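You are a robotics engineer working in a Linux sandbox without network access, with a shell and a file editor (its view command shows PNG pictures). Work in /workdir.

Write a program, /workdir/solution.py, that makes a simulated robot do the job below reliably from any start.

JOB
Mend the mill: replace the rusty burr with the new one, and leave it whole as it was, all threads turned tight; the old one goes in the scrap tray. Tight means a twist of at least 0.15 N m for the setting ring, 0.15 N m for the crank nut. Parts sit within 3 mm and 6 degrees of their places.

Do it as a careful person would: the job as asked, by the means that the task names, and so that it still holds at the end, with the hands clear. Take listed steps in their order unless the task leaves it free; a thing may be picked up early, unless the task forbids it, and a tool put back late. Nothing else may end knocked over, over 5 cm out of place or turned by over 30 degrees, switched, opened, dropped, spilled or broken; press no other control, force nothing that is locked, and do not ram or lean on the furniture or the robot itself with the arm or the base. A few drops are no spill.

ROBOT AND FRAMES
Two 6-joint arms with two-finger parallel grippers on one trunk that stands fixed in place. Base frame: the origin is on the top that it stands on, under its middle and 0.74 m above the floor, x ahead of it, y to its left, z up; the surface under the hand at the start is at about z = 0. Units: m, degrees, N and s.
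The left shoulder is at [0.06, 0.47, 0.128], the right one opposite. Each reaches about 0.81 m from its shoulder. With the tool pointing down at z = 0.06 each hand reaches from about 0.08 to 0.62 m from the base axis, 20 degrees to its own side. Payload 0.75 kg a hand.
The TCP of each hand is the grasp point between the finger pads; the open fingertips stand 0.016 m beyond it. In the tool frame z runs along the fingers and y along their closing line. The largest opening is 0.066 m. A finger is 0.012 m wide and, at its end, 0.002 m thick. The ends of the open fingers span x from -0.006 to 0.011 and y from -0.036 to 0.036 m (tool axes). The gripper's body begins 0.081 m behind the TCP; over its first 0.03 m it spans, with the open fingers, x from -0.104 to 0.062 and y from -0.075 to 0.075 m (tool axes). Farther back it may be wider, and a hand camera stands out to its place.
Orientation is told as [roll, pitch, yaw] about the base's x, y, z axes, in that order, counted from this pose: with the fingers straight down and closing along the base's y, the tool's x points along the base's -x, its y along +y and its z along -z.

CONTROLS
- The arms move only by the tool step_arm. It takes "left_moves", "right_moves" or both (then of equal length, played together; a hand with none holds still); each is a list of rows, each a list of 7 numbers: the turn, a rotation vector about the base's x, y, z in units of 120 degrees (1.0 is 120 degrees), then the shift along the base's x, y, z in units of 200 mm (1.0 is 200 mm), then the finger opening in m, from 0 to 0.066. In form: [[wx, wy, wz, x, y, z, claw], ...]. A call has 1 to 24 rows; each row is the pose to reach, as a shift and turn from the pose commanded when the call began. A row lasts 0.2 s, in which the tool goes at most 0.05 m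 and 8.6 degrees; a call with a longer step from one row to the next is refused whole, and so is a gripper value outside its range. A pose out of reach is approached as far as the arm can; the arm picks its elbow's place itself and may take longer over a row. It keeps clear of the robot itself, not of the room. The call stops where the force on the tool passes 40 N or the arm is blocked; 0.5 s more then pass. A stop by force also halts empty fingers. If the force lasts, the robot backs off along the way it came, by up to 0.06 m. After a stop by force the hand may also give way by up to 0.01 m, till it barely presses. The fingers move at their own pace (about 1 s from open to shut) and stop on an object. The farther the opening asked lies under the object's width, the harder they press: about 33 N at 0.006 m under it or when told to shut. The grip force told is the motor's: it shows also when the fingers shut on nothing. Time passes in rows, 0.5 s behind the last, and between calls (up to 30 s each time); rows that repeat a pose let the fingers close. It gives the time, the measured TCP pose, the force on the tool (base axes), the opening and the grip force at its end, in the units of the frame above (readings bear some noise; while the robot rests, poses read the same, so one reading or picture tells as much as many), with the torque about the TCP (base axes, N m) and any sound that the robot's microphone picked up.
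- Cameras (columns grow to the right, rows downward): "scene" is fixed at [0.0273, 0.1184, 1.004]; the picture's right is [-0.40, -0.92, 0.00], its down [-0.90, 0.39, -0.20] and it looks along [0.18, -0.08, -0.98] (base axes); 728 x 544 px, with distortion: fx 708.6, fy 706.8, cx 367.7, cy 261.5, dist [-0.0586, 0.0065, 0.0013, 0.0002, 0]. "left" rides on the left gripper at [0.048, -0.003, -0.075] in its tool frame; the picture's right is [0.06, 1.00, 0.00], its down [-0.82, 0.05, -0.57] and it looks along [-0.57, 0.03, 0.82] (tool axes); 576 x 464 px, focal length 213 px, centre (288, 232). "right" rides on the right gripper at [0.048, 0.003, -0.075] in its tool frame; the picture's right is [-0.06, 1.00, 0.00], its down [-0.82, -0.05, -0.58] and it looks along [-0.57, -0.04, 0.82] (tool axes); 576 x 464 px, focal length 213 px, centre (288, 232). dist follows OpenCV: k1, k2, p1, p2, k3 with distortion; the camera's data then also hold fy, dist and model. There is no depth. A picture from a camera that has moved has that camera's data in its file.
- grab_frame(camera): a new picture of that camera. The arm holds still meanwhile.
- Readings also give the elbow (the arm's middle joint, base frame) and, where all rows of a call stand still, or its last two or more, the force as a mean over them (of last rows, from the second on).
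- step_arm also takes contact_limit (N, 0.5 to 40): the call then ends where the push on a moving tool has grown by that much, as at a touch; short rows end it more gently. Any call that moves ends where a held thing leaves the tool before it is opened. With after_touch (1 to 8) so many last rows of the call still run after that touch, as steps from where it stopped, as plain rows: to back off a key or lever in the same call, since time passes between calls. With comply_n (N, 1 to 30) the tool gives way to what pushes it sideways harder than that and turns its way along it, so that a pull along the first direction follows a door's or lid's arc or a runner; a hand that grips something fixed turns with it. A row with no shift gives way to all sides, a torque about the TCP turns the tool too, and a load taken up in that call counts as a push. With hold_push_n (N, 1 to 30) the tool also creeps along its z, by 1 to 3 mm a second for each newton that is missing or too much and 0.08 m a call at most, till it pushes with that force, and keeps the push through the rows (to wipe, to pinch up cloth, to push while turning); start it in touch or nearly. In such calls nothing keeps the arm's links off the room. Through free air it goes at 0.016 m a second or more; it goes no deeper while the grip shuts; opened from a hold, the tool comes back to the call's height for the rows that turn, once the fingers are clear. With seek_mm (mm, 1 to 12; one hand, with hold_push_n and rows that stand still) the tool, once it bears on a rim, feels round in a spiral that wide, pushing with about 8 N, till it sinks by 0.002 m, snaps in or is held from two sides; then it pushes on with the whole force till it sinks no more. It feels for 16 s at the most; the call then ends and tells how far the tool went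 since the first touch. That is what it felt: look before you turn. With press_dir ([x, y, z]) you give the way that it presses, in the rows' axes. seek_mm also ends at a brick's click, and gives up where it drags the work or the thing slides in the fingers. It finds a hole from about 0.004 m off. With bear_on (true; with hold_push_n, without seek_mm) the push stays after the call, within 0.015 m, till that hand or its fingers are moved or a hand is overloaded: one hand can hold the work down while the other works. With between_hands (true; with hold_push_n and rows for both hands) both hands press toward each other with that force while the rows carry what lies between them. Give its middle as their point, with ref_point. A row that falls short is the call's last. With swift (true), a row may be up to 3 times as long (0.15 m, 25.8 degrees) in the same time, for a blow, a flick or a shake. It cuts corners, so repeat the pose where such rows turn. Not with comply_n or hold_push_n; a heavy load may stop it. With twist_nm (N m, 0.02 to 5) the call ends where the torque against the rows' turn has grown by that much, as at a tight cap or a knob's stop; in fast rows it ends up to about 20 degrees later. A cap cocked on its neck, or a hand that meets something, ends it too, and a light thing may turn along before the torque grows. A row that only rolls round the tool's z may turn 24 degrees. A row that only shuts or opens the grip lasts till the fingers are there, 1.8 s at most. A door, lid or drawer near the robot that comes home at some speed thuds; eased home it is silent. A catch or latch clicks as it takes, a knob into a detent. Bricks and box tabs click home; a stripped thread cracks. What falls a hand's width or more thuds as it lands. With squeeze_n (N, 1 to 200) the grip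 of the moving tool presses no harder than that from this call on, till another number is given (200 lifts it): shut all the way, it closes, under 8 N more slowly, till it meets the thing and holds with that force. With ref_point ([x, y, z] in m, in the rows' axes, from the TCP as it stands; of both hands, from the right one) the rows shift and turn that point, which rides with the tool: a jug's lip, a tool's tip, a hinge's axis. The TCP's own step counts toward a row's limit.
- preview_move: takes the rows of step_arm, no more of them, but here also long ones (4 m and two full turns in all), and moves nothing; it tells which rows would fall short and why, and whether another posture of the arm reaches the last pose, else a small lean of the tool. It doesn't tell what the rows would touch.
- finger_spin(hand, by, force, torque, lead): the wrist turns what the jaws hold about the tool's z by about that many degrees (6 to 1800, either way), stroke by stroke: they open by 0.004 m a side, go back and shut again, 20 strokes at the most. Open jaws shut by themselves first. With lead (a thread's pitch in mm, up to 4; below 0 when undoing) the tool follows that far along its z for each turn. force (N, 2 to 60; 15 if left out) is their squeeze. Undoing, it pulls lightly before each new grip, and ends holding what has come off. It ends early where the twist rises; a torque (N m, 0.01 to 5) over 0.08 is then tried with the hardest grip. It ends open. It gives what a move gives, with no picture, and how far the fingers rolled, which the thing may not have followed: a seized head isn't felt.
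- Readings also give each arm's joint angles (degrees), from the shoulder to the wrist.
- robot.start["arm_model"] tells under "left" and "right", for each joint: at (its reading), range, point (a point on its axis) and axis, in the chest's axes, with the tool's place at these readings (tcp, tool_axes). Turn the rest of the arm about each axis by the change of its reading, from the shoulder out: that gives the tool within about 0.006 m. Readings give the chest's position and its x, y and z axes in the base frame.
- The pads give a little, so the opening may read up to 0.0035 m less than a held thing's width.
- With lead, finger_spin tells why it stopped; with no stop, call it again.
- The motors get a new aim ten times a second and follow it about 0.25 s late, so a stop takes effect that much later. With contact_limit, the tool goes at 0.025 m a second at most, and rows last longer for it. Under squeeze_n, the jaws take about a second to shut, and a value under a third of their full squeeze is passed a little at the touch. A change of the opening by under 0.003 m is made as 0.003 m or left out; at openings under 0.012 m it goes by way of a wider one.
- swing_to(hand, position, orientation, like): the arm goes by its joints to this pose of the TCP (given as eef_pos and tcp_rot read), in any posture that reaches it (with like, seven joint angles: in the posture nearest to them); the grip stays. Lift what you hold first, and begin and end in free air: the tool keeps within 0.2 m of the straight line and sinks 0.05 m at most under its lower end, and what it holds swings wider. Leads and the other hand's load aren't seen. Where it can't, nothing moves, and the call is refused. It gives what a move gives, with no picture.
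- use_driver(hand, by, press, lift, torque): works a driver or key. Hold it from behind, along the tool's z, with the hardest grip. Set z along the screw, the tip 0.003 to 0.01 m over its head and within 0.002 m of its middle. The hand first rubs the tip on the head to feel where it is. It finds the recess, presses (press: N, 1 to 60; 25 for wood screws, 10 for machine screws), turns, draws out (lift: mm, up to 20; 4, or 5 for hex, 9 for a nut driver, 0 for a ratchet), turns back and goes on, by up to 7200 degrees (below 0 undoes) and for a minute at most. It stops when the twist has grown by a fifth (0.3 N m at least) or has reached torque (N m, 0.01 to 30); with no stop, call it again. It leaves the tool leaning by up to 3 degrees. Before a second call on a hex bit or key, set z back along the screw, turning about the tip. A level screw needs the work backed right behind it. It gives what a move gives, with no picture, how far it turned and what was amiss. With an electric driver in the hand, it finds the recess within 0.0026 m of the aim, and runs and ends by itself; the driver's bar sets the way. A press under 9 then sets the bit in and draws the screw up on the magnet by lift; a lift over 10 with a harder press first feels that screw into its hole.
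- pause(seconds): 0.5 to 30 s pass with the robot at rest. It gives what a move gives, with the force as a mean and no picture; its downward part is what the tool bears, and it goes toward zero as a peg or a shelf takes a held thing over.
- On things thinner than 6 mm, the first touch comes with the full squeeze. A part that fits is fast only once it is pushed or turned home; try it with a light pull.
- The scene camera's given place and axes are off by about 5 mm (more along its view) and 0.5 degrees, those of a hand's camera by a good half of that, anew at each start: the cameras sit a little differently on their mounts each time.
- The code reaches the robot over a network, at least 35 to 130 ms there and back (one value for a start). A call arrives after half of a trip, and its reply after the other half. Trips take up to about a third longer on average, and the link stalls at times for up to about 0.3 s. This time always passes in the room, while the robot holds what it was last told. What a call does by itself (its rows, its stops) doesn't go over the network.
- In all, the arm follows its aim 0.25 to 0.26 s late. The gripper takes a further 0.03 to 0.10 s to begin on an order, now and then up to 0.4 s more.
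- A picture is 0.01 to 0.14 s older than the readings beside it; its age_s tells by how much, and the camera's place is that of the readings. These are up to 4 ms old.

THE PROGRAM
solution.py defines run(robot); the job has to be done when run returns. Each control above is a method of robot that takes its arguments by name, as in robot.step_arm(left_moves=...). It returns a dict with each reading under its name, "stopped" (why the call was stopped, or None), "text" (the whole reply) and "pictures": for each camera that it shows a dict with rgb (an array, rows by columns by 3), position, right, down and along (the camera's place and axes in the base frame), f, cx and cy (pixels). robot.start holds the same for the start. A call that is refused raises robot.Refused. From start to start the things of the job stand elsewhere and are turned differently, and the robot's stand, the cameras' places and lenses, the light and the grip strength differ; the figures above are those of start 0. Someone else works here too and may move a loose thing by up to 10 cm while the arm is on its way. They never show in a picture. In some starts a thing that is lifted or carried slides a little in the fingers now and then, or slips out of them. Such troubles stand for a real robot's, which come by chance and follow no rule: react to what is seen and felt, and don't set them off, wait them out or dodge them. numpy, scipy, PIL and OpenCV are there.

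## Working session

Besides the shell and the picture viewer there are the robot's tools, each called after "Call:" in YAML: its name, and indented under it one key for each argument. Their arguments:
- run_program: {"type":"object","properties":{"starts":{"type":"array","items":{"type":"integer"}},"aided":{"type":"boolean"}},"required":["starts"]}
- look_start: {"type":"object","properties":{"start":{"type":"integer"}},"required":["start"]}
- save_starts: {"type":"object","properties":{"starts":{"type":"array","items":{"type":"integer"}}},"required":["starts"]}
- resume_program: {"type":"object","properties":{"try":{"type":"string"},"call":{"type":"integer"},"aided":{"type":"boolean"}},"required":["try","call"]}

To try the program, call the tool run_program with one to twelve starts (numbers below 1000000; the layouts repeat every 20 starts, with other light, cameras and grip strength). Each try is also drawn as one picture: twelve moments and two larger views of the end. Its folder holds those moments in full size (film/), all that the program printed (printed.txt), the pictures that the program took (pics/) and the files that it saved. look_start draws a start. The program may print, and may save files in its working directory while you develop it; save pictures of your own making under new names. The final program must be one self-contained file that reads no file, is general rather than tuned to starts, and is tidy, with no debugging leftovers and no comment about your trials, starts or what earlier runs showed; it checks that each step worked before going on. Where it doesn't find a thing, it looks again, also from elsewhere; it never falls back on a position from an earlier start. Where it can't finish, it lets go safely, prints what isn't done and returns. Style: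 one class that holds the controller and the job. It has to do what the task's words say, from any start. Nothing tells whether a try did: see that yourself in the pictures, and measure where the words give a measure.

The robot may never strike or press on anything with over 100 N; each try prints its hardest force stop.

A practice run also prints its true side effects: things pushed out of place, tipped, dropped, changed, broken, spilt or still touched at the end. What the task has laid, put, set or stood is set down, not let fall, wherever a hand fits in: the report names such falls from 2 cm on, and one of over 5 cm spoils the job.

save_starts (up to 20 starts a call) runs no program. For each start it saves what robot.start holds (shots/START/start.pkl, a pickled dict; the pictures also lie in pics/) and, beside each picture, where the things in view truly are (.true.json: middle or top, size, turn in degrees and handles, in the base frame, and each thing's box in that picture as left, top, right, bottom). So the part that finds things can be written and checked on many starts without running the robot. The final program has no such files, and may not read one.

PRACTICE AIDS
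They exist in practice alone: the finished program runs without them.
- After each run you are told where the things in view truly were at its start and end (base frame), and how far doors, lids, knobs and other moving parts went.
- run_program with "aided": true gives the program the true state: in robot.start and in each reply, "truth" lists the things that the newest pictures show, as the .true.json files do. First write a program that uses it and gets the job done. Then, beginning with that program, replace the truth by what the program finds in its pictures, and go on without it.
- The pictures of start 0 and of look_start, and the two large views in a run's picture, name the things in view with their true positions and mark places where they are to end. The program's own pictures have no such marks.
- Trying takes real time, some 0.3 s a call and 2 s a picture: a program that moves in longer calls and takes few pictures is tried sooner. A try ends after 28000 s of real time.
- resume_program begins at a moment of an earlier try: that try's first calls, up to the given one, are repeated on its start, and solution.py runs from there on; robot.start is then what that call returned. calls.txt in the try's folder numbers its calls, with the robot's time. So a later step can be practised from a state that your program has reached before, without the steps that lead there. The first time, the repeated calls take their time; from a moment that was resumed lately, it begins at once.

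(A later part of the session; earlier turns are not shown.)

```bash
cd /workdir && sed -n 860,1290p solution.py
```

```text
    def pixels_of(self, view, points):
        """The rows and columns of those points that a view shows clear of what covers it."""
        pixels = self.project(view, points)
        shown = ((pixels > 0) & (pixels < np.array(view['image'].shape[1::-1]) - 1)).all(1)
        for hull in view['covered']:
            shown &= self.outside(hull, pixels) > 5
        return tuple(pixels[shown].round().astype(int).T[::-1])

    def is_bare(self, view, posts):
        """Whether a hand's view shows the board bare round these posts, apart from what is known to stand there."""
        grid = apply(self.place('board'), level_grid(104, 84, 8))
        grid = grid[(np.linalg.norm(grid[:, None, :2] - posts[:, :2], axis=2) < posts[:, 2] + 0.014).any(1)]
        view = self.behind(self.past_load(view), [('pegs', self.place('board')), *self.standing.items()])
        sharp = np.abs(self.edge_fields(view, 1.0)[1][self.pixels_of(view, grid)]) > 0.85
        return sharp.sum() < 8

    def rust_in_tray(self):
        """The place where the scene camera shows something rusty in the teal tray, or None."""
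        view = self.look('scene')
        rows, columns = self.pixels_of(view, apply(self.tray, level_grid(48, 38, 14)))
        red, green, _ = np.log(view['image'][rows, columns] + 10).T
        rusty = red - green - np.median(red - green) > 0.4
        if rusty.sum() <= 60:
            return None
        return frame(*self.back_project(view, [columns[rusty].mean(), rows[rusty].mean()], 0.02)[0])

    # ---- room for the hand

    def is_over(self, name, point, margin=0.0):
        """Whether a point lies over the board or the tray, or within a margin of it."""
        pose = self.tray if name == 'tray' else self.place(name)
        return (np.abs(np.linalg.solve(pose, np.r_[point[:2], 0, 1])[:2]) < HALF_SIZE[name] + margin).all()

    def grounded(self, pose):
        """An upright pose on whatever lies under a pose: the board, the tray's floor or the table."""
        point = pose[:2, 3]
        height = BOARD_TOP if self.is_over('board', point) else TRAY_FLOOR if self.is_over('tray', point) else 0.0
        return frame(*point, height, heading(pose))

    @staticmethod
    def posts_of(name, pose):
        """The upright posts (x, y, radius, top) that stand for a thing."""
        posts = np.reshape(POSTS[name], (-1, 4)) * MM
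        return np.insert(apply(pose, posts[:, [0, 1, 3]]), 2, posts[:, 2], axis=1)

    def obstacles(self, without=None):
        """The posts of the robot's trunk and of everything that stands around."""
        things = {**self.standing, **{name: self.place(name) for name in PLACE_VALUES},
                  **{name: self.seat(name) for name in self.mounted}}
        things.pop(without, None)
        return np.vstack([TRUNK] + [self.posts_of(name, pose) for name, pose in things.items()])

    @staticmethod
    def apart(posts, others):
        """The least gap between two sets of posts."""
        return (np.linalg.norm(posts[:, None, :2] - others[:, :2], axis=2) - posts[:, 2:3] - others[:, 2]).min()

    @staticmethod
    def room(pose, opening, posts):
        """The least sideways gap between the hand at a pose and the posts."""
        x, y, z = apply(np.linalg.inv(pose), np.c_[posts[:, :2], np.minimum(posts[:, 3], pose[2, 3] + 0.12)]).T
        up = FINGERTIP - z
        body = up > 0.085
        beyond = np.maximum(np.where(body, -0.104, -0.006 - 0.2 * up) - x, x - np.where(body, 0.062, 0.011 + 0.2 * up))
        beside = np.abs(y) - np.where(body, 0.075, opening / 2 + 0.003 + 0.5 * up)
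        return (np.hypot(beyond.clip(0), beside.clip(0)) - posts[:, 2])[up > -0.005].min(initial=1.0)

    def fits_in(self, name, pose):
        """Whether the hand at a pose, open round a part, keeps off the mill and the tray's rim."""
        posts = np.vstack([self.posts_of('mill', self.mill()), self.posts_of('tray', self.tray)])
        return self.room(pose, WIDTH[name] + 0.018, posts) > -0.002

    def free_spot(self, hand, name, posts):
        """The pose on the board that leaves the held part and the hand the most room among the posts."""
        best = -1.0, None
        for x in np.arange(-0.08, 0.081, 0.01):
            for y in np.arange(-0.06, 0.061, 0.01):
                place = self.place('board') @ frame(x, y, BOARD_TOP)
                if not 0.2 < self.distance(hand, place) < 0.5 or np.linalg.norm((place - self.mill())[:2, 3]) < 0.18:
                    continue
                for roll in np.arange(-120, 121, 30) * DEG:
                    pose = frame(*place[:3, 3], self.bearing(hand, place) + roll)
                    own = self.posts_of(name, pose)
                    if all(self.is_over('board', post, -0.025) for post in own):
                        space = min(self.apart(own, posts), 0.03,
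                                    self.room(self.tool_for(hand, pose), WIDTH[name] + 0.016, posts))
                        best = max(best, (space + 0.04 * np.hypot(x, y) - 0.002 * abs(roll), pose),
                                   key=lambda result: result[0])
        if best[0] < 0.004:
            raise RuntimeError(f'the board has no room for the {name}')
        return best[1]

    # ---- finding things

    def views_around(self):
        """Views of the table, first by the scene camera and then by the hands from more and more places."""
        for hand in SIDE:
            self.park(hand)
        yield self.look('scene')
        for hand in ('right', 'left'):
            for x, y in ((0.28, 0.26), (0.28, 0.08), (0.16, 0.2)):
                self.travel(hand, self.pointing_down((x, -SIDE[hand] * y, 0.26), 0.0))
                yield self.look(hand)
            self.park(hand)

    def spot_all(self):
        """The poses of the mill, the board and the tray."""
        found = {}
        for view in self.views_around():
            for name in sorted({'mill', 'board', 'tray'} - set(found)):
                pose = self.spot(view, name)
                if pose is not None:
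                    found[name] = pose
            if len(found) == 3:
                return found
        raise RuntimeError('the mill, the board or the tray is not to be seen')

    def survey(self):
        """Find the mill, the board and the tray, calibrate the right arm, and find the new burr."""
        self.tray = None
        found = self.spot_all()
        self.park('left')
        self.park('right')
        self.backdrop = self.look('scene')['image']
        for name in PLACE_VALUES:
            self.set_place(name, found[name])
        self.spread[30:, 30:] += np.tile(np.diag([0.01, 0.01, 0.0]) ** 2, (2, 2))
        self.calibrate('right')
        shift = np.mean([self.place(name)[:3, 3] - found[name][:3, 3] for name in PLACE_VALUES], axis=0)
        self.scene_shift = self.scene_shift + shift
        self.tray = frame(*shift) @ found['tray']
        self.search_for('right', 'new burr', self.place('board'), 0.24)

    def survey_again(self):
        """Note where the mill, the board and the tray stand now, in case they have been moved."""
        found = self.spot_all()
        self.park('left')
        self.tray = found['tray']
        for name in PLACE_VALUES:
            change = gap(self.place(name), found[name])
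            if np.hypot(*change[:2]) > 0.008 or abs(np.sin(change[5])) > 3 * DEG:
                self.set_place(name, found[name])

    def search_for(self, hand, name, around, span):
        """Search round a pose for a part, from one view after another, till a close look confirms it."""
        taken = self.obstacles(name)
        for view in self.views_around():
            found = self.search(view, name, frame(*around[:2, 3], BOARD_TOP), span)
            places = [pose for score, pose in found if score > 0.18]
            if view['camera'] == 'scene':
                places += sorted(self.changes(view, name), key=lambda pose: np.linalg.norm((pose - around)[:2, 3]))
            for pose in places:
                post = np.array([[*pose[:2, 3], 0.01, 0.0]])
                if self.apart(post, taken) > -0.006 and self.can_visit(hand, pose):
                    self.park('left' if hand == 'right' else 'right')
                    if self.inspect(hand, name, self.grounded(pose)):
                        return
                    taken = np.vstack([taken, post])
        raise RuntimeError(f'the {name} is not to be seen')

    def locate(self, hand, name):
        """Measure the pose of a loose part; if it has gone from its place, search for it."""
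        if not self.inspect(hand, name, self.standing[name]):
            self.survey_again()
            self.search_for(hand, name, self.standing[name], 0.2)

    def inspect(self, hand, name, guess):
        """Look at a loose part from two sides and note its pose, standing or fallen; tells whether it was there."""
        place, from_mill = self.grounded(guess), np.linalg.norm((guess - self.mill())[:2, 3])
        if from_mill < 0.065:
            return False
        self.fingers(hand, OPEN)
        yaw, _ = self.approach(hand, name, place)
        aside = yaw - np.copysign(150 * DEG, wrap(yaw - self.bearing(hand, place)))
        height = 0.11 if from_mill > 0.17 else 0.21
        self.travel(hand, self.reachable(hand, self.pointing_down((*place[:2, 3], height), aside)))
        views = [self.look(hand)]
        self.track(views[0], 'board', 2 * MM, DEG)
        score, guess = self.search(views[0], name, place, 0.025)[0]
        guess = self.grounded(guess) if score > 0.12 else place
        yaw, _ = self.approach(hand, name, guess)
        way = [self.reachable(hand, self.pointing_down((*guess[:2, 3], z), yaw)) for z in (height, 0.12, 0.08)]
        lowest = [way[0]] + [pose for pose in way[1:] if self.room(pose, OPEN, self.obstacles(name)) > 0.004]
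        self.move(hand, way[0], lowest[-1], rest=1)
        views.append(self.look(hand))
        self.track(views[1], 'board')
        self.place_camera(views[0])
        pose, quality = self.measure(views, name, guess)
        merit = self.merit(views, SHAPES[name], pose, quality)
        other_merit, other = self.fit_fallen(views, name, place)
        upright = score > 0.12 and quality > 0.35 and merit > 0.1
        if other_merit > max(1.05 * merit, 0.0 if upright else 0.18):
            self.standing[name] = other
        elif upright:
            self.standing[name] = pose
        else:
            return False
        return True

    def measure(self, views, name, guess):
        """A standing part's pose from close views, and how well it fits. It may lean on an edge or a peg."""
        results = []
        for leans, stance in enumerate([np.eye(4)] + TILTS):
            start = self.scan(views[-1], SHAPES[name], guess @ stance, 0.012)[0][1]
            spread = self.about(GRASP[name] / 2, [2 * MM, 2 * MM, (4 if leans else 1.5) * MM,
                                                  *[(5 if leans else 1) * DEG] * 2, 3 * DEG])
            pose, quality, _ = self.fit(views, SHAPES[name], start, spread, (6, 4, 3, 2, 1.5))
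            results.append((pose, quality - 0.1) if leans else (frame(*pose[:3, 3], heading(pose)), quality))
            if results[0][1] > 0.6:
                break
        return max(results, key=lambda result: result[1])

    @staticmethod
    def about(height, spreads):
        """The covariance of a part's pose, from the spreads of its shift and its turn about a point of its axis."""
        lever = np.eye(6)
        lever[0, 4], lever[1, 3] = -height, height
        return lever @ np.diag(spreads) ** 2 @ lever.T

    # ---- holding things

    def tool_for(self, hand, pose):
        """The tool pose that puts the held part at a pose."""
        return self.reachable(hand, pose @ np.linalg.inv(self.held[hand][1]), pose[:3, 3])

    def held_pose(self, hand):
        """Where the held part is now."""
        return self.tool(hand) @ self.held[hand][1]

    def yaw_at(self, hand, name, mill):
        """The way that the hand faces when it handles a part at the mill."""
        return heading(mill) if name == 'crank' else self.bearing(hand, mill)

    def lean_for(self, hand, name, mill):
        """The lean with which a part has to be held, so that the arm can lift it over the shaft's tip."""
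        point, yaw = (*mill[:2, 3], SHAFT_TOP + 0.010 + GRASP[name]), self.yaw_at(hand, name, mill)
        for lean in np.arange(0, 25) * DEG * np.sign(np.cos(yaw - self.bearing(hand, mill))):
            if self.stretch(hand, self.pointing_down(point, yaw, lean)) <= REACH:
                break
        return lean

    def grasp(self, name, pose, yaw, lean):
        """The tool pose that grips a part with the hand turned to a yaw; the fingertips stay clear of the ground."""
        height = max(GRASP[name], FINGERTIP + (0.0025 if pose[2, 3] < 0.03 else 0.0))
        return pose @ self.pointing_down((0, 0, height), yaw - heading(pose), lean)

    def approach(self, hand, name, pose):
        """The yaw and lean with which the hand best takes a standing part."""
        lean = 0.0 if name == 'rusty burr' else self.lean_for(hand, name, self.mill())
        if name == 'crank':
            return heading(pose), lean
        bearing, posts = self.bearing(hand, pose), self.obstacles(name)
        rolls = np.arange(-135, 136, 15) * DEG
        room = [self.room(self.grasp(name, pose, bearing + roll, lean), WIDTH[name] + 0.018, posts) for roll in rolls]
        return bearing + rolls[np.argmax(np.minimum(room, 0.02) - 0.001 * np.abs(rolls))], lean

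    def grips(self, hand, name):
        """Whether the fingers stand as far apart as a part is wide."""
        return abs(self.reading[hand + '_width'] - WIDTH[name]) < 0.0035

    def shut_on(self, hand, name, squeeze):
        """Shut the fingers and check that the part is between them."""
        self.fingers(hand, 0.0, squeeze_n=squeeze)
        if not self.grips(hand, name):
            raise RuntimeError(f'the {name} is not between the fingers')

    def take_hold(self, hand, name, pose):
        """Note that the fingers have a part that was at a pose; the pads have centred it."""
        upright = self.tool(hand) @ FINGERS_DOWN
        if name != 'crank':
            pose = pose @ frame(yaw=heading(upright) - heading(pose))
        self.held[hand] = name, FINGERS_DOWN @ twist(gap(upright, pose) * (1, 0, 1, 0, 1, 1))
        self.standing.pop(name, None)
        if name in self.mounted:
            self.mounted.remove(name)

    def check_hold(self, hand, view):
        """Measure how the held part sits in the fingers, where it may have slid or tilted."""
        name, in_hand = self.held[hand]
        if not self.grips(hand, name):
            raise RuntimeError(f'the {name} has slipped out of the fingers')
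        guess, pivot = view['tool'] @ in_hand, frame(z=GRASP[name] - 0.008)
        spread = self.about(pivot[2, 3], [1.0 * MM, 0.2 * MM, 0.7 * MM, 0.3 * DEG, 0.7 * DEG, 2 * DEG])
        pose, quality, _ = self.fit([view], SHAPES[name], guess, spread)
        for x, z, tilt in SLIDES:
            slid = guess @ pivot @ twist([x * MM, 0, z * MM, 0, tilt * DEG, 0]) @ np.linalg.inv(pivot)
            other, other_quality, _ = self.fit([view], SHAPES[name], slid, 4 * spread)
            if other_quality - 0.15 > quality:
                pose, quality = other, other_quality - 0.15
        if quality > 0.35:
            self.held[hand] = name, np.linalg.solve(view['tool'], pose)

    def release(self, hand, name):
        """Ease the arm where it is and open the fingers a little round a part."""
        self.aim[hand] = self.motors(hand)
        self.ease(hand)
        self.fingers(hand, WIDTH[name] + 0.016)

    def let_go(self, hand):
        """Leave the held part where it is and draw the fingers up."""
        name, _ = self.held[hand]
        self.held[hand] = None
        self.release(hand, name)
        self.rise(hand, self.tool(hand)[2, 3] + 0.04)

    def slide(self, hand, place, end, pace=0.006, lag=0.006):
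        """Move the held part up or down over a place till its foot is at a height or bears on something.

        Returns the foot's height.
        """
        foot = self.held_pose(hand)[2, 3]
        heights = np.linspace(foot, end, 2 + int(abs(end - foot) / pace))[1:]
        forces = []
        for height in heights:
            self.move(hand, self.tool_for(hand, frame(z=height - place[2, 3]) @ place), pace=pace * 1.5)
            foot = self.held_pose(hand)[2, 3]
            forces.append(self.reading[hand + '_contact_force'][2])
            if foot - height > lag and end < heights[0] or forces[-1] - max(forces[0], 0.0) > 10:
                break
        return foot

    def pick_up(self, hand, name):
        """Take a part that stands where it was last measured, held so that it can go onto the shaft."""
        pose = self.standing[name]
        grasp = self.grasp(name, pose, *self.approach(hand, name, pose))
        if not self.fits_in(name, grasp):
            raise RuntimeError(f'the {name} stands too close to the mill or the tray')
        above = grasp @ frame(z=-0.02)
        self.fingers(hand, WIDTH[name] + 0.018)
        self.move(hand, above)
        self.settle(hand, above, 1 * MM)
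        self.move(hand, *self.line(above, grasp), pace=0.005)
        self.settle(hand, grasp)
        self.shut_on(hand, name, SQUEEZE[name])
        self.take_hold(hand, name, pose)
        self.rise(hand, 0.115)
        self.check_hold(hand, self.look(hand))

    def over_free_spot(self, hand, name):
        """Bring the held part over a bare spot of the board; returns its pose there."""
        posts = self.obstacles()
        for _ in range(5):
            pose = self.free_spot(hand, name, posts)
            self.travel(hand, self.tool_for(hand, frame(z=0.065) @ pose))
            on_board = np.linalg.solve(self.place('board'), pose)
            view = self.watch(hand, 'board')
            self.check_hold(hand, view)
            pose = self.place('board') @ on_board
            if self.is_bare(view, self.posts_of(name, pose)):
                return pose
            posts = np.vstack([posts, self.posts_of(name, pose)])
        raise RuntimeError(f'the board has no bare spot for the {name}')

    def over_tray(self, hand):
        """Bring the held part over the middle of the tray; returns its pose there."""
        self.travel(hand, self.tool_for(hand, frame(*self.tray[:2, 3], 0.07, self.bearing(hand, self.tray))))
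        view = self.look(hand)
        self.check_hold(hand, view)
        spread = np.diag([0.008, 0.008, 0.003, DEG, DEG, 2 * DEG]) ** 2
        tray, quality, _ = self.match(self.past_load(view), SHAPES['tray'], self.tray, spread)
        if quality < 0.35:
            raise RuntimeError('the tray is not where it was')
        return frame(*tray[:2, 3], TRAY_FLOOR, self.bearing(hand, tray))

    def put_down(self, hand, name):
        """Stand the held part on the board, or the rusty burr in the tray."""
        pose = self.over_tray(hand) if name == 'rusty burr' else self.over_free_spot(hand, name)
        self.move(hand, *self.line(self.tool(hand), self.tool_for(hand, frame(z=0.011) @ pose)), pace=0.012)
        if all(self.slide(hand, pose, pose[2, 3] - 0.008, 0.002, lag) > pose[2, 3] + 0.007 for lag in (0.003, 0.006)):
            raise RuntimeError(f'something lies under the {name}')
        self.standing[name] = self.grounded(self.held_pose(hand))
        self.let_go(hand)

    # ---- parts that have fallen over

    def slanted_grips(self, hand, name, pose):
        """The ways to grip a fallen part, as (room for the hand, turn toward upright, lean, tool pose).

        To turn the part, the fingers point toward its foot at a slant; the other ways serve only to move it.
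        """
        handle = apply(pose, KNOB if name == 'crank' else np.array([0, 0, GRASP[name] - 0.008]))
        ground, posts = self.grounded(frame(*handle))[2, 3], self.obstacles(name)
        lying, most = tilt_of(pose) < np.pi - FALLEN, min(tilt_of(pose), MOST_TURN)
        yaws = [np.arctan2(-pose[1, 2], -pose[0, 2])] if lying else np.arange(12) * 30 * DEG
        ways = [] if name == 'rusty burr' else [(yaw, most, FORWARD_SHARE * most) for yaw in yaws]
        ways += [(yaw + back, 0.0, lean) for lean in LEANS for yaw in yaws for back in (0.0, np.pi)]
        for yaw, turn, lean in ways:
            grasp = self.pointing_down(handle, yaw, lean) @ frame(*-PADS)
            grasp[2, 3] += max(0.0, ground + 0.0025 - apply(grasp, FINGER[:4])[:, 2].min())
            if self.is_easy(hand, grasp) and self.fits_in(name, grasp):
                yield self.room(grasp, WIDTH[name] + 0.022, posts), turn, lean, grasp

    def landing(self, name, in_hand, place, lean):
        """The tool pose at which a part that it holds, or else a fingertip, comes down on a place."""
        pose = place @ self.pointing_down((0, 0, 0), 0.0, lean)
        lowest = apply(pose, np.vstack([apply(in_hand, self.corners(name)), FINGER[:4]]))[:, 2].min()
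        return frame(z=place[2, 3] - lowest) @ pose

    def turning_spot(self, hand, name, in_hand, lean):
        """The tool pose that sets a part on the board at a lean, with the most room for this grip and the next."""
        posts, spots = self.obstacles(name), []
        for point in apply(self.place('board'), level_grid(10, 7, 1) * 8):
            for yaw in np.arange(12) * 30 * DEG:
                tool = self.landing(name, in_hand, frame(*point, yaw), lean)
                own = self.posts_of(name, tool @ in_hand)
                if all(self.is_over('board', post, -0.025) for post in own):
                    spots.append((min(self.apart(own, posts), self.room(tool, WIDTH[name] + 0.022, posts)), tool))
        most, best = 0.0, None
        for room, tool in sorted(spots, key=lambda spot: -spot[0]):
            if room > most and self.is_easy(hand, tool):
                if tilt_of(tool @ in_hand) > FALLEN:
                    ahead = [space for space, turn, _, _ in self.slanted_grips(hand, name, tool @ in_hand) if turn]
                    room = min(room, max(ahead + [1 * MM]))
                if room > most:
                    most, best = room, tool
        if best is None:
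            raise RuntimeError(f'the board has no room to turn the {name}')
        return best

    def slant_to(self, hand, pose):
        """Go to a slanted pose: over its place with the fingers down, then slant, and sink to just above it."""
        upright = self.pointing_down((*pose[:2, 3], 0.12), np.arctan2(-pose[0, 1], pose[1, 1]))
        if np.linalg.norm((pose - self.mill())[:2, 3]) < 0.16:
            upright[2, 3] = TRAVEL
        self.travel(hand, self.reachable(hand, upright))
        high, low = (self.reachable(hand, frame(z=rise) @ pose) for rise in (upright[2, 3] - pose[2, 3], 0.015))
        self.move(hand, *self.line(self.tool(hand), high), *self.line(high, low)[::-2][::-1])
        self.settle(hand, low, 1 * MM)

    def turn_over(self, hand, name):
        """Set a fallen part on the board up to a quarter turn nearer upright, or the rusty burr in the tray.
```

```bash
cd /workdir && sed -n 1290,1710p solution.py
```

```text
        """Set a fallen part on the board up to a quarter turn nearer upright, or the rusty burr in the tray.

        Where the hand has no room to slant, the part is only moved to where there is.
        """
        grips = list(self.slanted_grips(hand, name, self.standing[name]))
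        if not grips:
            raise RuntimeError(f'the hand has no way to grip the fallen {name}')
        _, turn, lean, grasp = max(grips, key=lambda grip: min(grip[0], 0.01) + (0.009 if grip[1] else 0.0))
        in_hand = np.linalg.solve(grasp, self.standing[name])
        if name == 'rusty burr':
            end = self.landing(name, in_hand, frame(*self.tray[:2, 3], TRAY_FLOOR, self.bearing(hand, self.tray)), lean)
        else:
            end = self.turning_spot(hand, name, in_hand, lean - turn)
        self.fingers(hand, WIDTH[name] + 0.022)
        self.slant_to(hand, grasp)
        self.move(hand, *self.line(self.tool(hand), grasp), pace=0.005)
        self.settle(hand, grasp, 1 * MM)
        self.fingers(hand, 0.0, squeeze_n=SQUEEZE[name])
        if self.reading[hand + '_width'] < 0.008:
            raise RuntimeError(f'the fallen {name} is not between the fingers')
        self.slant_to(hand, end)
        self.move(hand, *self.line(self.tool(hand), end), pace=0.004)
        self.settle(hand, end, 1 * MM)
        self.standing[name] = end @ in_hand
        self.release(hand, name)
        self.rise(hand, 0.12)

    def stand_up(self, hand, name):
        """Find a loose part and see to it that it stands upright."""
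        for _ in range(6):
            self.locate(hand, name)
            if tilt_of(self.standing[name]) < FALLEN:
                return
            self.turn_over(hand, name)
        raise RuntimeError(f'the {name} does not stand')

    # ---- the shaft

    def on_shaft(self, hand, height):
        """The held part's pose with its foot on the shaft's axis at a height."""
        name, _ = self.held[hand]
        return frame(*self.mill()[:2, 3], height, heading(self.seat(name) if name == 'crank' else self.held_pose(hand)))

    def hover(self, hand, name, turn=0.0):
        """Go over the mill with the fingers open, ready for a part, and look at it; returns the view."""
        self.fingers(hand, OPEN)
        pose = self.pointing_down((*self.mill()[:2, 3], 0.205), self.yaw_at(hand, name, self.mill()) + turn)
        self.travel(hand, self.reachable(hand, pose))
        return self.watch(hand)

    def check_seat(self, hand, name):
        """See that the topmost part sits in the mill, from more sides if need be; if it does not, it counts as lost."""
        for turn in np.array([0, 50, -50]) * DEG:
            if self.sits(self.hover(hand, name, turn), name):
                return
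        self.mounted.remove(name)
        self.standing[name] = self.mill()
        raise RuntimeError(f'the {name} does not sit in the mill')

    def look_at_crank(self, hand):
        """Measure how far the crank on the mill is turned from its place; returns its pose."""
        view = self.behind(self.hover(hand, 'crank'), [('nut', self.seat('nut'))] if 'nut' in self.mounted else [])
        place = self.mill() @ frame(z=SEAT['crank'])
        guess = self.scan(view, SHAPES['crank'], place, 1 * MM, np.arange(-75, 76) * DEG)[0][1]
        spread = np.diag([0.5 * MM, 0.5 * MM, 1 * MM, 1 * DEG, 4 * DEG, 2 * DEG]) ** 2
        pose, quality, _ = self.fit([view], SHAPES['crank'], frame(*place[:3, 3], heading(guess)), spread)
        if quality < 0.3:
            raise RuntimeError('the crank does not show on the mill')
        self.crank_turn = wrap(heading(pose) - heading(self.mill()))
        return pose

    def set_crank(self, hand):
        """Bring the loose crank to its lead by closing the fingers on its knob, till they all but touch it."""
        self.look_at_crank(hand)
        for _ in range(9):
            if abs(CRANK_LEAD - self.crank_turn) < 1.5 * DEG:
                return
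            self.crank_turn += np.clip(CRANK_LEAD - self.crank_turn, -10 * DEG, 10 * DEG)
            above, pose = (self.reachable(hand, self.seat('crank') @ self.pointing_down(KNOB + (0, 0, z), 0.0))
                           for z in (0.035, 0.008))
            self.move(hand, above, pose, pace=0.02)
            self.settle(hand, pose, 0.7 * MM)
            self.fingers(hand, 0.025)
            self.fingers(hand, OPEN)
            self.move(hand, above)
            self.look_at_crank(hand)

    def grip_in_mill(self, hand, name, lean):
        """Grip a part where it sits in the mill, leaning by so much; returns the part's pose."""
        if name == 'crank':
            on_mill = np.linalg.solve(self.look_at_crank(hand), self.mill())
        else:
            self.hover(hand, name)
            on_mill = np.linalg.solve(self.seat(name), self.mill())
        yaw = self.yaw_at(hand, name, self.seat(name))
        self.fingers(hand, WIDTH[name] + 0.016)
        grasp = self.grasp(name, self.seat(name), yaw, lean)
        above = self.reachable(hand, frame(z=0.192 - grasp[2, 3]) @ grasp)
        self.move(hand, above)
        self.settle(hand, above, 1 * MM)
        self.move(hand, *self.line(above, grasp), pace=0.012)
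        self.watch(hand)
        self.settle(hand, self.grasp(name, self.seat(name), yaw, lean))
        self.shut_on(hand, name, SQUEEZE[name])
        return self.mill() @ np.linalg.inv(on_mill)

    def lift_off(self, hand):
        """Draw the held part up off the shaft."""
        name, _ = self.held[hand]
        place = self.on_shaft(hand, SHAFT_TOP + (0.016 if name == 'crank' else 0.010))
        self.slide(hand, place, place[2, 3], pace=0.008)
        self.settle(hand, self.tool_for(hand, place), 1.5 * MM)
        self.check_hold(hand, self.watch(hand))

    def slip_on(self, hand, name):
        """Put the held part over the shaft's tip and down to its seat, or to the start of its thread."""
        if name in THREAD:
            self.unscrewed[name] = THREAD[name]
        if name == 'crank':
            self.crank_turn = 0.0
        rest = self.seat(name)[2, 3]
        place = frame(*self.mill()[:2, 3], SHAFT_TOP + 0.018, self.yaw_at(hand, name, self.mill()))
        self.travel(hand, self.tool_for(hand, place))
        for offset in np.array([(0, 0), (1.5, 0), (-1.5, 0), (0, 1.5), (0, -1.5), (3, 0), (-3, 0)]) * MM:
            self.check_hold(hand, self.watch(hand))
            place = self.on_shaft(hand, SHAFT_TOP + 0.005) @ frame(*offset)
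            self.move(hand, self.tool_for(hand, place))
            self.settle(hand, self.tool_for(hand, place))
            if self.slide(hand, place, rest - 0.004) < min(rest + 0.004, SHAFT_TOP - 0.0035):
                self.mounted.append(name)
                self.let_go(hand)
                return
            self.slide(hand, place, SHAFT_TOP + 0.010)
        raise RuntimeError(f'the {name} does not go onto the shaft')

    # ---- threads

    def wrist_roll(self, hand):
        """How far the hand is turned anticlockwise from the middle of its range."""
        return -SIDE[hand] * self.aim[hand][5]

    def torque(self, hand):
        """The twist that the tool feels, anticlockwise seen from above."""
        return self.reading[hand + '_torque'][2]

    def grip_thread(self, hand, name, roll, squeeze):
        """Take a new grip on the nut or the ring with the wrist at a roll; returns the grip's height on the part.

        A grip off the wrist's axis would drag the mill round, so it is taken again. It centres best with
        the fingers closing across the arm, the way that the arm yields most easily.
        """
        height = self.seat(name)[2, 3] + GRASP[name]

        def grasp(higher=0.0, turn=roll):
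            yaw = self.bearing(hand, self.mill()) + turn
            return self.reachable(hand, self.pointing_down((*self.mill()[:2, 3], height + higher), yaw))

        for _ in range(4):
            self.release(hand, name)
            self.move(hand, *self.line(self.tool(hand), grasp(0.002, self.wrist_roll(hand))), pace=0.012)
            self.roll(hand, roll - self.wrist_roll(hand))
            self.renew(hand)
            self.watch(hand)
            self.settle(hand, grasp())
            self.aim[hand] = self.motors(hand)
            self.shut_on(hand, name, squeeze)
            back, _, down = apply(np.linalg.solve(grasp(), self.tool(hand)), PADS) - PADS
            if -0.0018 < back < 0.0012 and -0.003 < down < 0.004:
                break
        self.aim[hand] = self.motors(hand)
        return self.tool(hand)[2, 3] - self.seat(name)[2, 3]

    def turn_thread(self, hand, name, angle):
        """Turn the gripped nut or ring, anticlockwise seen from above, and keep count."""
        self.roll(hand, angle)
        self.unscrewed[name] += angle

    def shift_aim(self, hand, height):
        """Let the arm aim a little higher or lower; against something firm, it pushes about 1 N a millimetre."""
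        self.aim[hand] = self.solve(hand, frame(z=height) @ self.chain(hand, self.aim[hand])[0], self.aim[hand])

    def run_along(self, hand, name, angle, height):
        """Turn the loose nut or ring a little, with the hand aiming at a height over its foot.

        The arm first yields to where the part has led it, or a grip off the axis would walk the mill round.
        Tells whether the pads are still on the shaft's axis.
        """
        self.aim[hand] = np.r_[self.motors(hand)[:5], self.aim[hand][5]]
        self.shift_aim(hand, self.seat(name)[2, 3] + height - self.tool(hand)[2, 3])
        self.turn_thread(hand, name, angle)
        return np.linalg.norm(apply(self.tool(hand), PADS)[:2] - self.mill()[:2, 3]) < 0.004

    def draw_back(self, hand, name):
        """Open the fingers round the nut or the ring and draw them up."""
        self.release(hand, name)
        self.rise(hand, 0.205)

    def comes_free(self, hand, name, grip_height):
        """Try whether the unscrewed part lifts off; if the mill comes along, set it back."""
        self.shut_on(hand, name, SQUEEZE[name])
        level = self.tool(hand)[2, 3]
        for _ in range(5):
            self.shift_aim(hand, 0.003)
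            self.ease(hand)
            if self.tool(hand)[2, 3] - level > 0.003:
                break
        view = self.behind(self.look(hand), [(name, self.seat(name))])
        spread = np.diag([1 * MM, 1 * MM, 3 * MM, 2 * DEG, 2 * DEG, 2 * DEG]) ** 2
        mill = self.fit([view], SHAPES['mill'], self.mill(), spread, (6, 4, 3, 2, 1.5))[0]
        if self.tool(hand)[2, 3] - level > 0.003 and mill[2, 3] < 0.002:
            self.take_hold(hand, name, frame(*self.mill()[:2, 3], self.tool(hand)[2, 3] - grip_height))
            return True
        self.move(hand, frame(z=level - self.tool(hand)[2, 3] - 0.002) @ self.tool(hand), rest=1)
        return False

    def unscrew(self, hand, name):
        """Break the nut or the ring loose with the hardest grip, then undo it stroke by stroke till it comes off."""
        self.hover(hand, name)
        if self.unscrewed[name] < 45 * DEG:
            self.grip_thread(hand, name, -20 * DEG, 200)
            self.shift_aim(hand, -0.008)
            for _ in range(3):
                self.turn_thread(hand, name, 15 * DEG)
        for _ in range(14):
            goal = max(THREAD[name] + 90 * DEG, self.unscrewed[name] + 50 * DEG)
            grip_height = self.grip_thread(hand, name, -ROLL_LIMIT, LIGHT_SQUEEZE)
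            while (step := min(ROLL_LIMIT - self.wrist_roll(hand), goal - self.unscrewed[name], ROLL_STEP)) > DEG:
                if not self.run_along(hand, name, step, grip_height - 0.002):
                    break
            if self.unscrewed[name] > THREAD[name] + 30 * DEG and self.comes_free(hand, name, grip_height):
                return
        raise RuntimeError(f'the {name} does not come off its thread')

    def screw_down(self, hand, name, short=-np.inf):
        """Run the nut or the ring down its thread till it seats, or till it is so far short of its seat.

        The hand bears down to start the thread and to seat it; in between, that would only slide the light grip.
        """
        self.hover(hand, name)
        for _ in range(14):
            if self.unscrewed[name] < short + DEG:
                return
            starting, seating = self.unscrewed[name] > THREAD[name] - np.pi, self.unscrewed[name] < 2 * np.pi
            grip_height = self.grip_thread(hand, name, ROLL_LIMIT, SQUEEZE[name] if seating else LIGHT_SQUEEZE)
            height = grip_height - (0.005 if seating or starting else 0.002)
            while self.wrist_roll(hand) > 5 * DEG - ROLL_LIMIT and self.unscrewed[name] > short + DEG:
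                step = np.clip(self.unscrewed[name] - 100 * DEG, 10 * DEG, ROLL_STEP)
                centred = self.run_along(hand, name, -min(step, self.wrist_roll(hand) + ROLL_LIMIT),
                                         max(height, GRASP[name] - 0.005))
                if self.torque(hand) > 0.14 and self.unscrewed[name] < np.pi:
                    self.unscrewed[name] = 0.0
                    return
                if not centred:
                    break
        raise RuntimeError(f'the {name} does not seat')

    def tighten(self, hand, name):
        """Turn the seated nut or ring tight, bearing down so that the mill stays put.

        The twist that is read holds up to 0.06 N m of the arm's friction. A weak grip slips at a lower twist.
        """
        self.grip_thread(hand, name, 15 * DEG, 200)
        self.shift_aim(hand, -0.012)
        felt = []
        for _ in range(20):
            self.turn_thread(hand, name, -6 * DEG)
            felt.append(self.torque(hand))
            if len(felt) > 1 and np.mean(felt[-2:]) > 0.29 or len(felt) > 9 and np.mean(felt[-5:]) > 0.22:
                self.unscrewed[name] = 0.0
                print(f'The {name} is tight, at a twist of {max(felt):.2f} N m as felt.')
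                return
        raise RuntimeError(f'the {name} does not get tight')

    # ---- the job

    def take_off(self, name):
        """Take a part off the mill and stand it on the board."""
        hand = 'right'
        if name in THREAD and name in self.mounted:
            self.unscrew(hand, name)
        elif name in self.mounted:
            self.take_hold(hand, name, self.grip_in_mill(hand, name, self.lean_for(hand, name, self.mill())))
        elif not self.held[hand]:
            self.stand_up(hand, name)
            return
        if self.is_at_shaft(hand):
            self.lift_off(hand)
        self.put_down(hand, name)
        score, _ = self.search(self.look(hand), name, self.standing[name], 0.012)[0]
        if score < 0.12:
            self.stand_up(hand, name)

    def is_at_shaft(self, hand):
        """Whether the held part is round the shaft or right above it."""
        return np.linalg.norm((self.held_pose(hand) - self.mill())[:2, 3]) < 0.008

    def scrap(self):
        """Lift the rusty burr out of the mill with the left hand and stand it in the tray."""
        hand, name = 'left', 'rusty burr'
        self.park('right')
        if name in self.mounted:
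            self.calibrate(hand)
            self.take_hold(hand, name, self.grip_in_mill(hand, name, self.lean_for(hand, name, self.mill())))
            self.lift_off(hand)
        elif not self.held[hand]:
            self.regain(hand, name)
        if self.held[hand]:
            self.put_down(hand, name)
        self.park(hand)
        if self.rust_in_tray() is None:
            raise RuntimeError('the rusty burr does not show in the tray')

    def regain(self, hand, name):
        """Take up the rusty burr after a mishap, to set it down properly; in the tray it stays if it is hard to get."""
        place = self.rust_in_tray()
        if place is None:
            self.locate(hand, name)
        elif not self.inspect(hand, name, place):
            return
        if tilt_of(self.standing[name]) < FALLEN:
            self.pick_up(hand, name)
        elif place is None or any(self.slanted_grips(hand, name, self.standing[name])):
            self.turn_over(hand, name)

    def put_on(self, name):
        """Fetch a part and put it on the shaft; one that is still held from a failed try is gripped anew."""
        hand = 'right'
        if self.held[hand]:
            self.put_down(hand, name)
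        if name not in self.mounted:
            self.stand_up(hand, name)
            self.pick_up(hand, name)
            self.slip_on(hand, name)
        self.check_seat(hand, name)

    def screw_tight(self, name):
        """Screw the ring or the nut down and tight. The crank is set straight just before the nut clamps it."""
        hand = 'right'
        if name == 'nut' and self.unscrewed[name] > 0:
            self.screw_down(hand, name, 40 * DEG)
            self.draw_back(hand, name)
            self.set_crank(hand)
        self.screw_down(hand, name)
        self.tighten(hand, name)
        self.draw_back(hand, name)

    def finish(self):
        """Look the mill over and take the hands away."""
        self.look_at_crank('right')
        self.park('right')
        if abs(self.crank_turn) > 6 * DEG:
            raise RuntimeError('the crank is askew')

    def steps(self):
        """The job, step by step: what is to be done, and the call that does it."""
        steps = [('find the things', self.survey)]
        steps += [(f'take off the {name}', self.take_off, name) for name in ('nut', 'crank', 'ring', 'spring')]
        steps.append(('scrap the rusty burr', self.scrap))
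        for name in ('new burr', 'spring', 'ring', 'crank', 'nut'):
            steps.append((f'put on the {name}', self.put_on, name))
            if name in THREAD:
                steps.append((f'screw the {name} tight', self.screw_tight, name))
        return steps + [('leave the crank straight', self.finish)]

    def recover(self):
        """After a mishap: note what has slipped from the fingers, draw the hands up and look round again."""
        for hand in SIDE:
            if self.held[hand] and not self.grips(hand, self.held[hand][0]):
                name = self.held[hand][0]
                if self.is_at_shaft(hand):
                    self.mounted.append(name)
                else:
                    self.standing[name] = self.grounded(self.held_pose(hand))
                self.held[hand] = None
            self.aim[hand] = self.motors(hand)
            if not self.held[hand] and self.opening[hand] == 0:
                self.fingers(hand, self.reading[hand + '_width'] + 0.016)
            self.rise(hand, TRAVEL)
        if self.tray is not None:
            self.survey_again()

    def attempt(self, action, *arguments):
        """Do a step, with more tries after a mishap; tells whether it got done."""
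        for tries in range(5):
            try:
                if tries:
                    self.recover()
                action(*arguments)
                return True
            except (RuntimeError, ValueError, LookupError, cv2.error, self.robot.Refused) as trouble:
                print(f'Trouble: {trouble}')
        return False

    def give_up(self):
        """Set down what is held and take the hands away."""
        self.recover()
        for hand in SIDE:
            if self.held[hand]:
                self.put_down(hand, self.held[hand][0])
            self.park(hand)

    def mend(self):
        """Do the job, or say what is left of it."""
        steps = self.steps()
        while steps and self.attempt(*steps[0][1:]):
            steps.pop(0)
        if steps:
            self.attempt(self.give_up)
            print('Not done:', ', '.join(step[0] for step in steps))
        else:
            print('The mill is mended.')


def run(robot):
    """Mend the mill."""
    MillMender(robot).mend()
```

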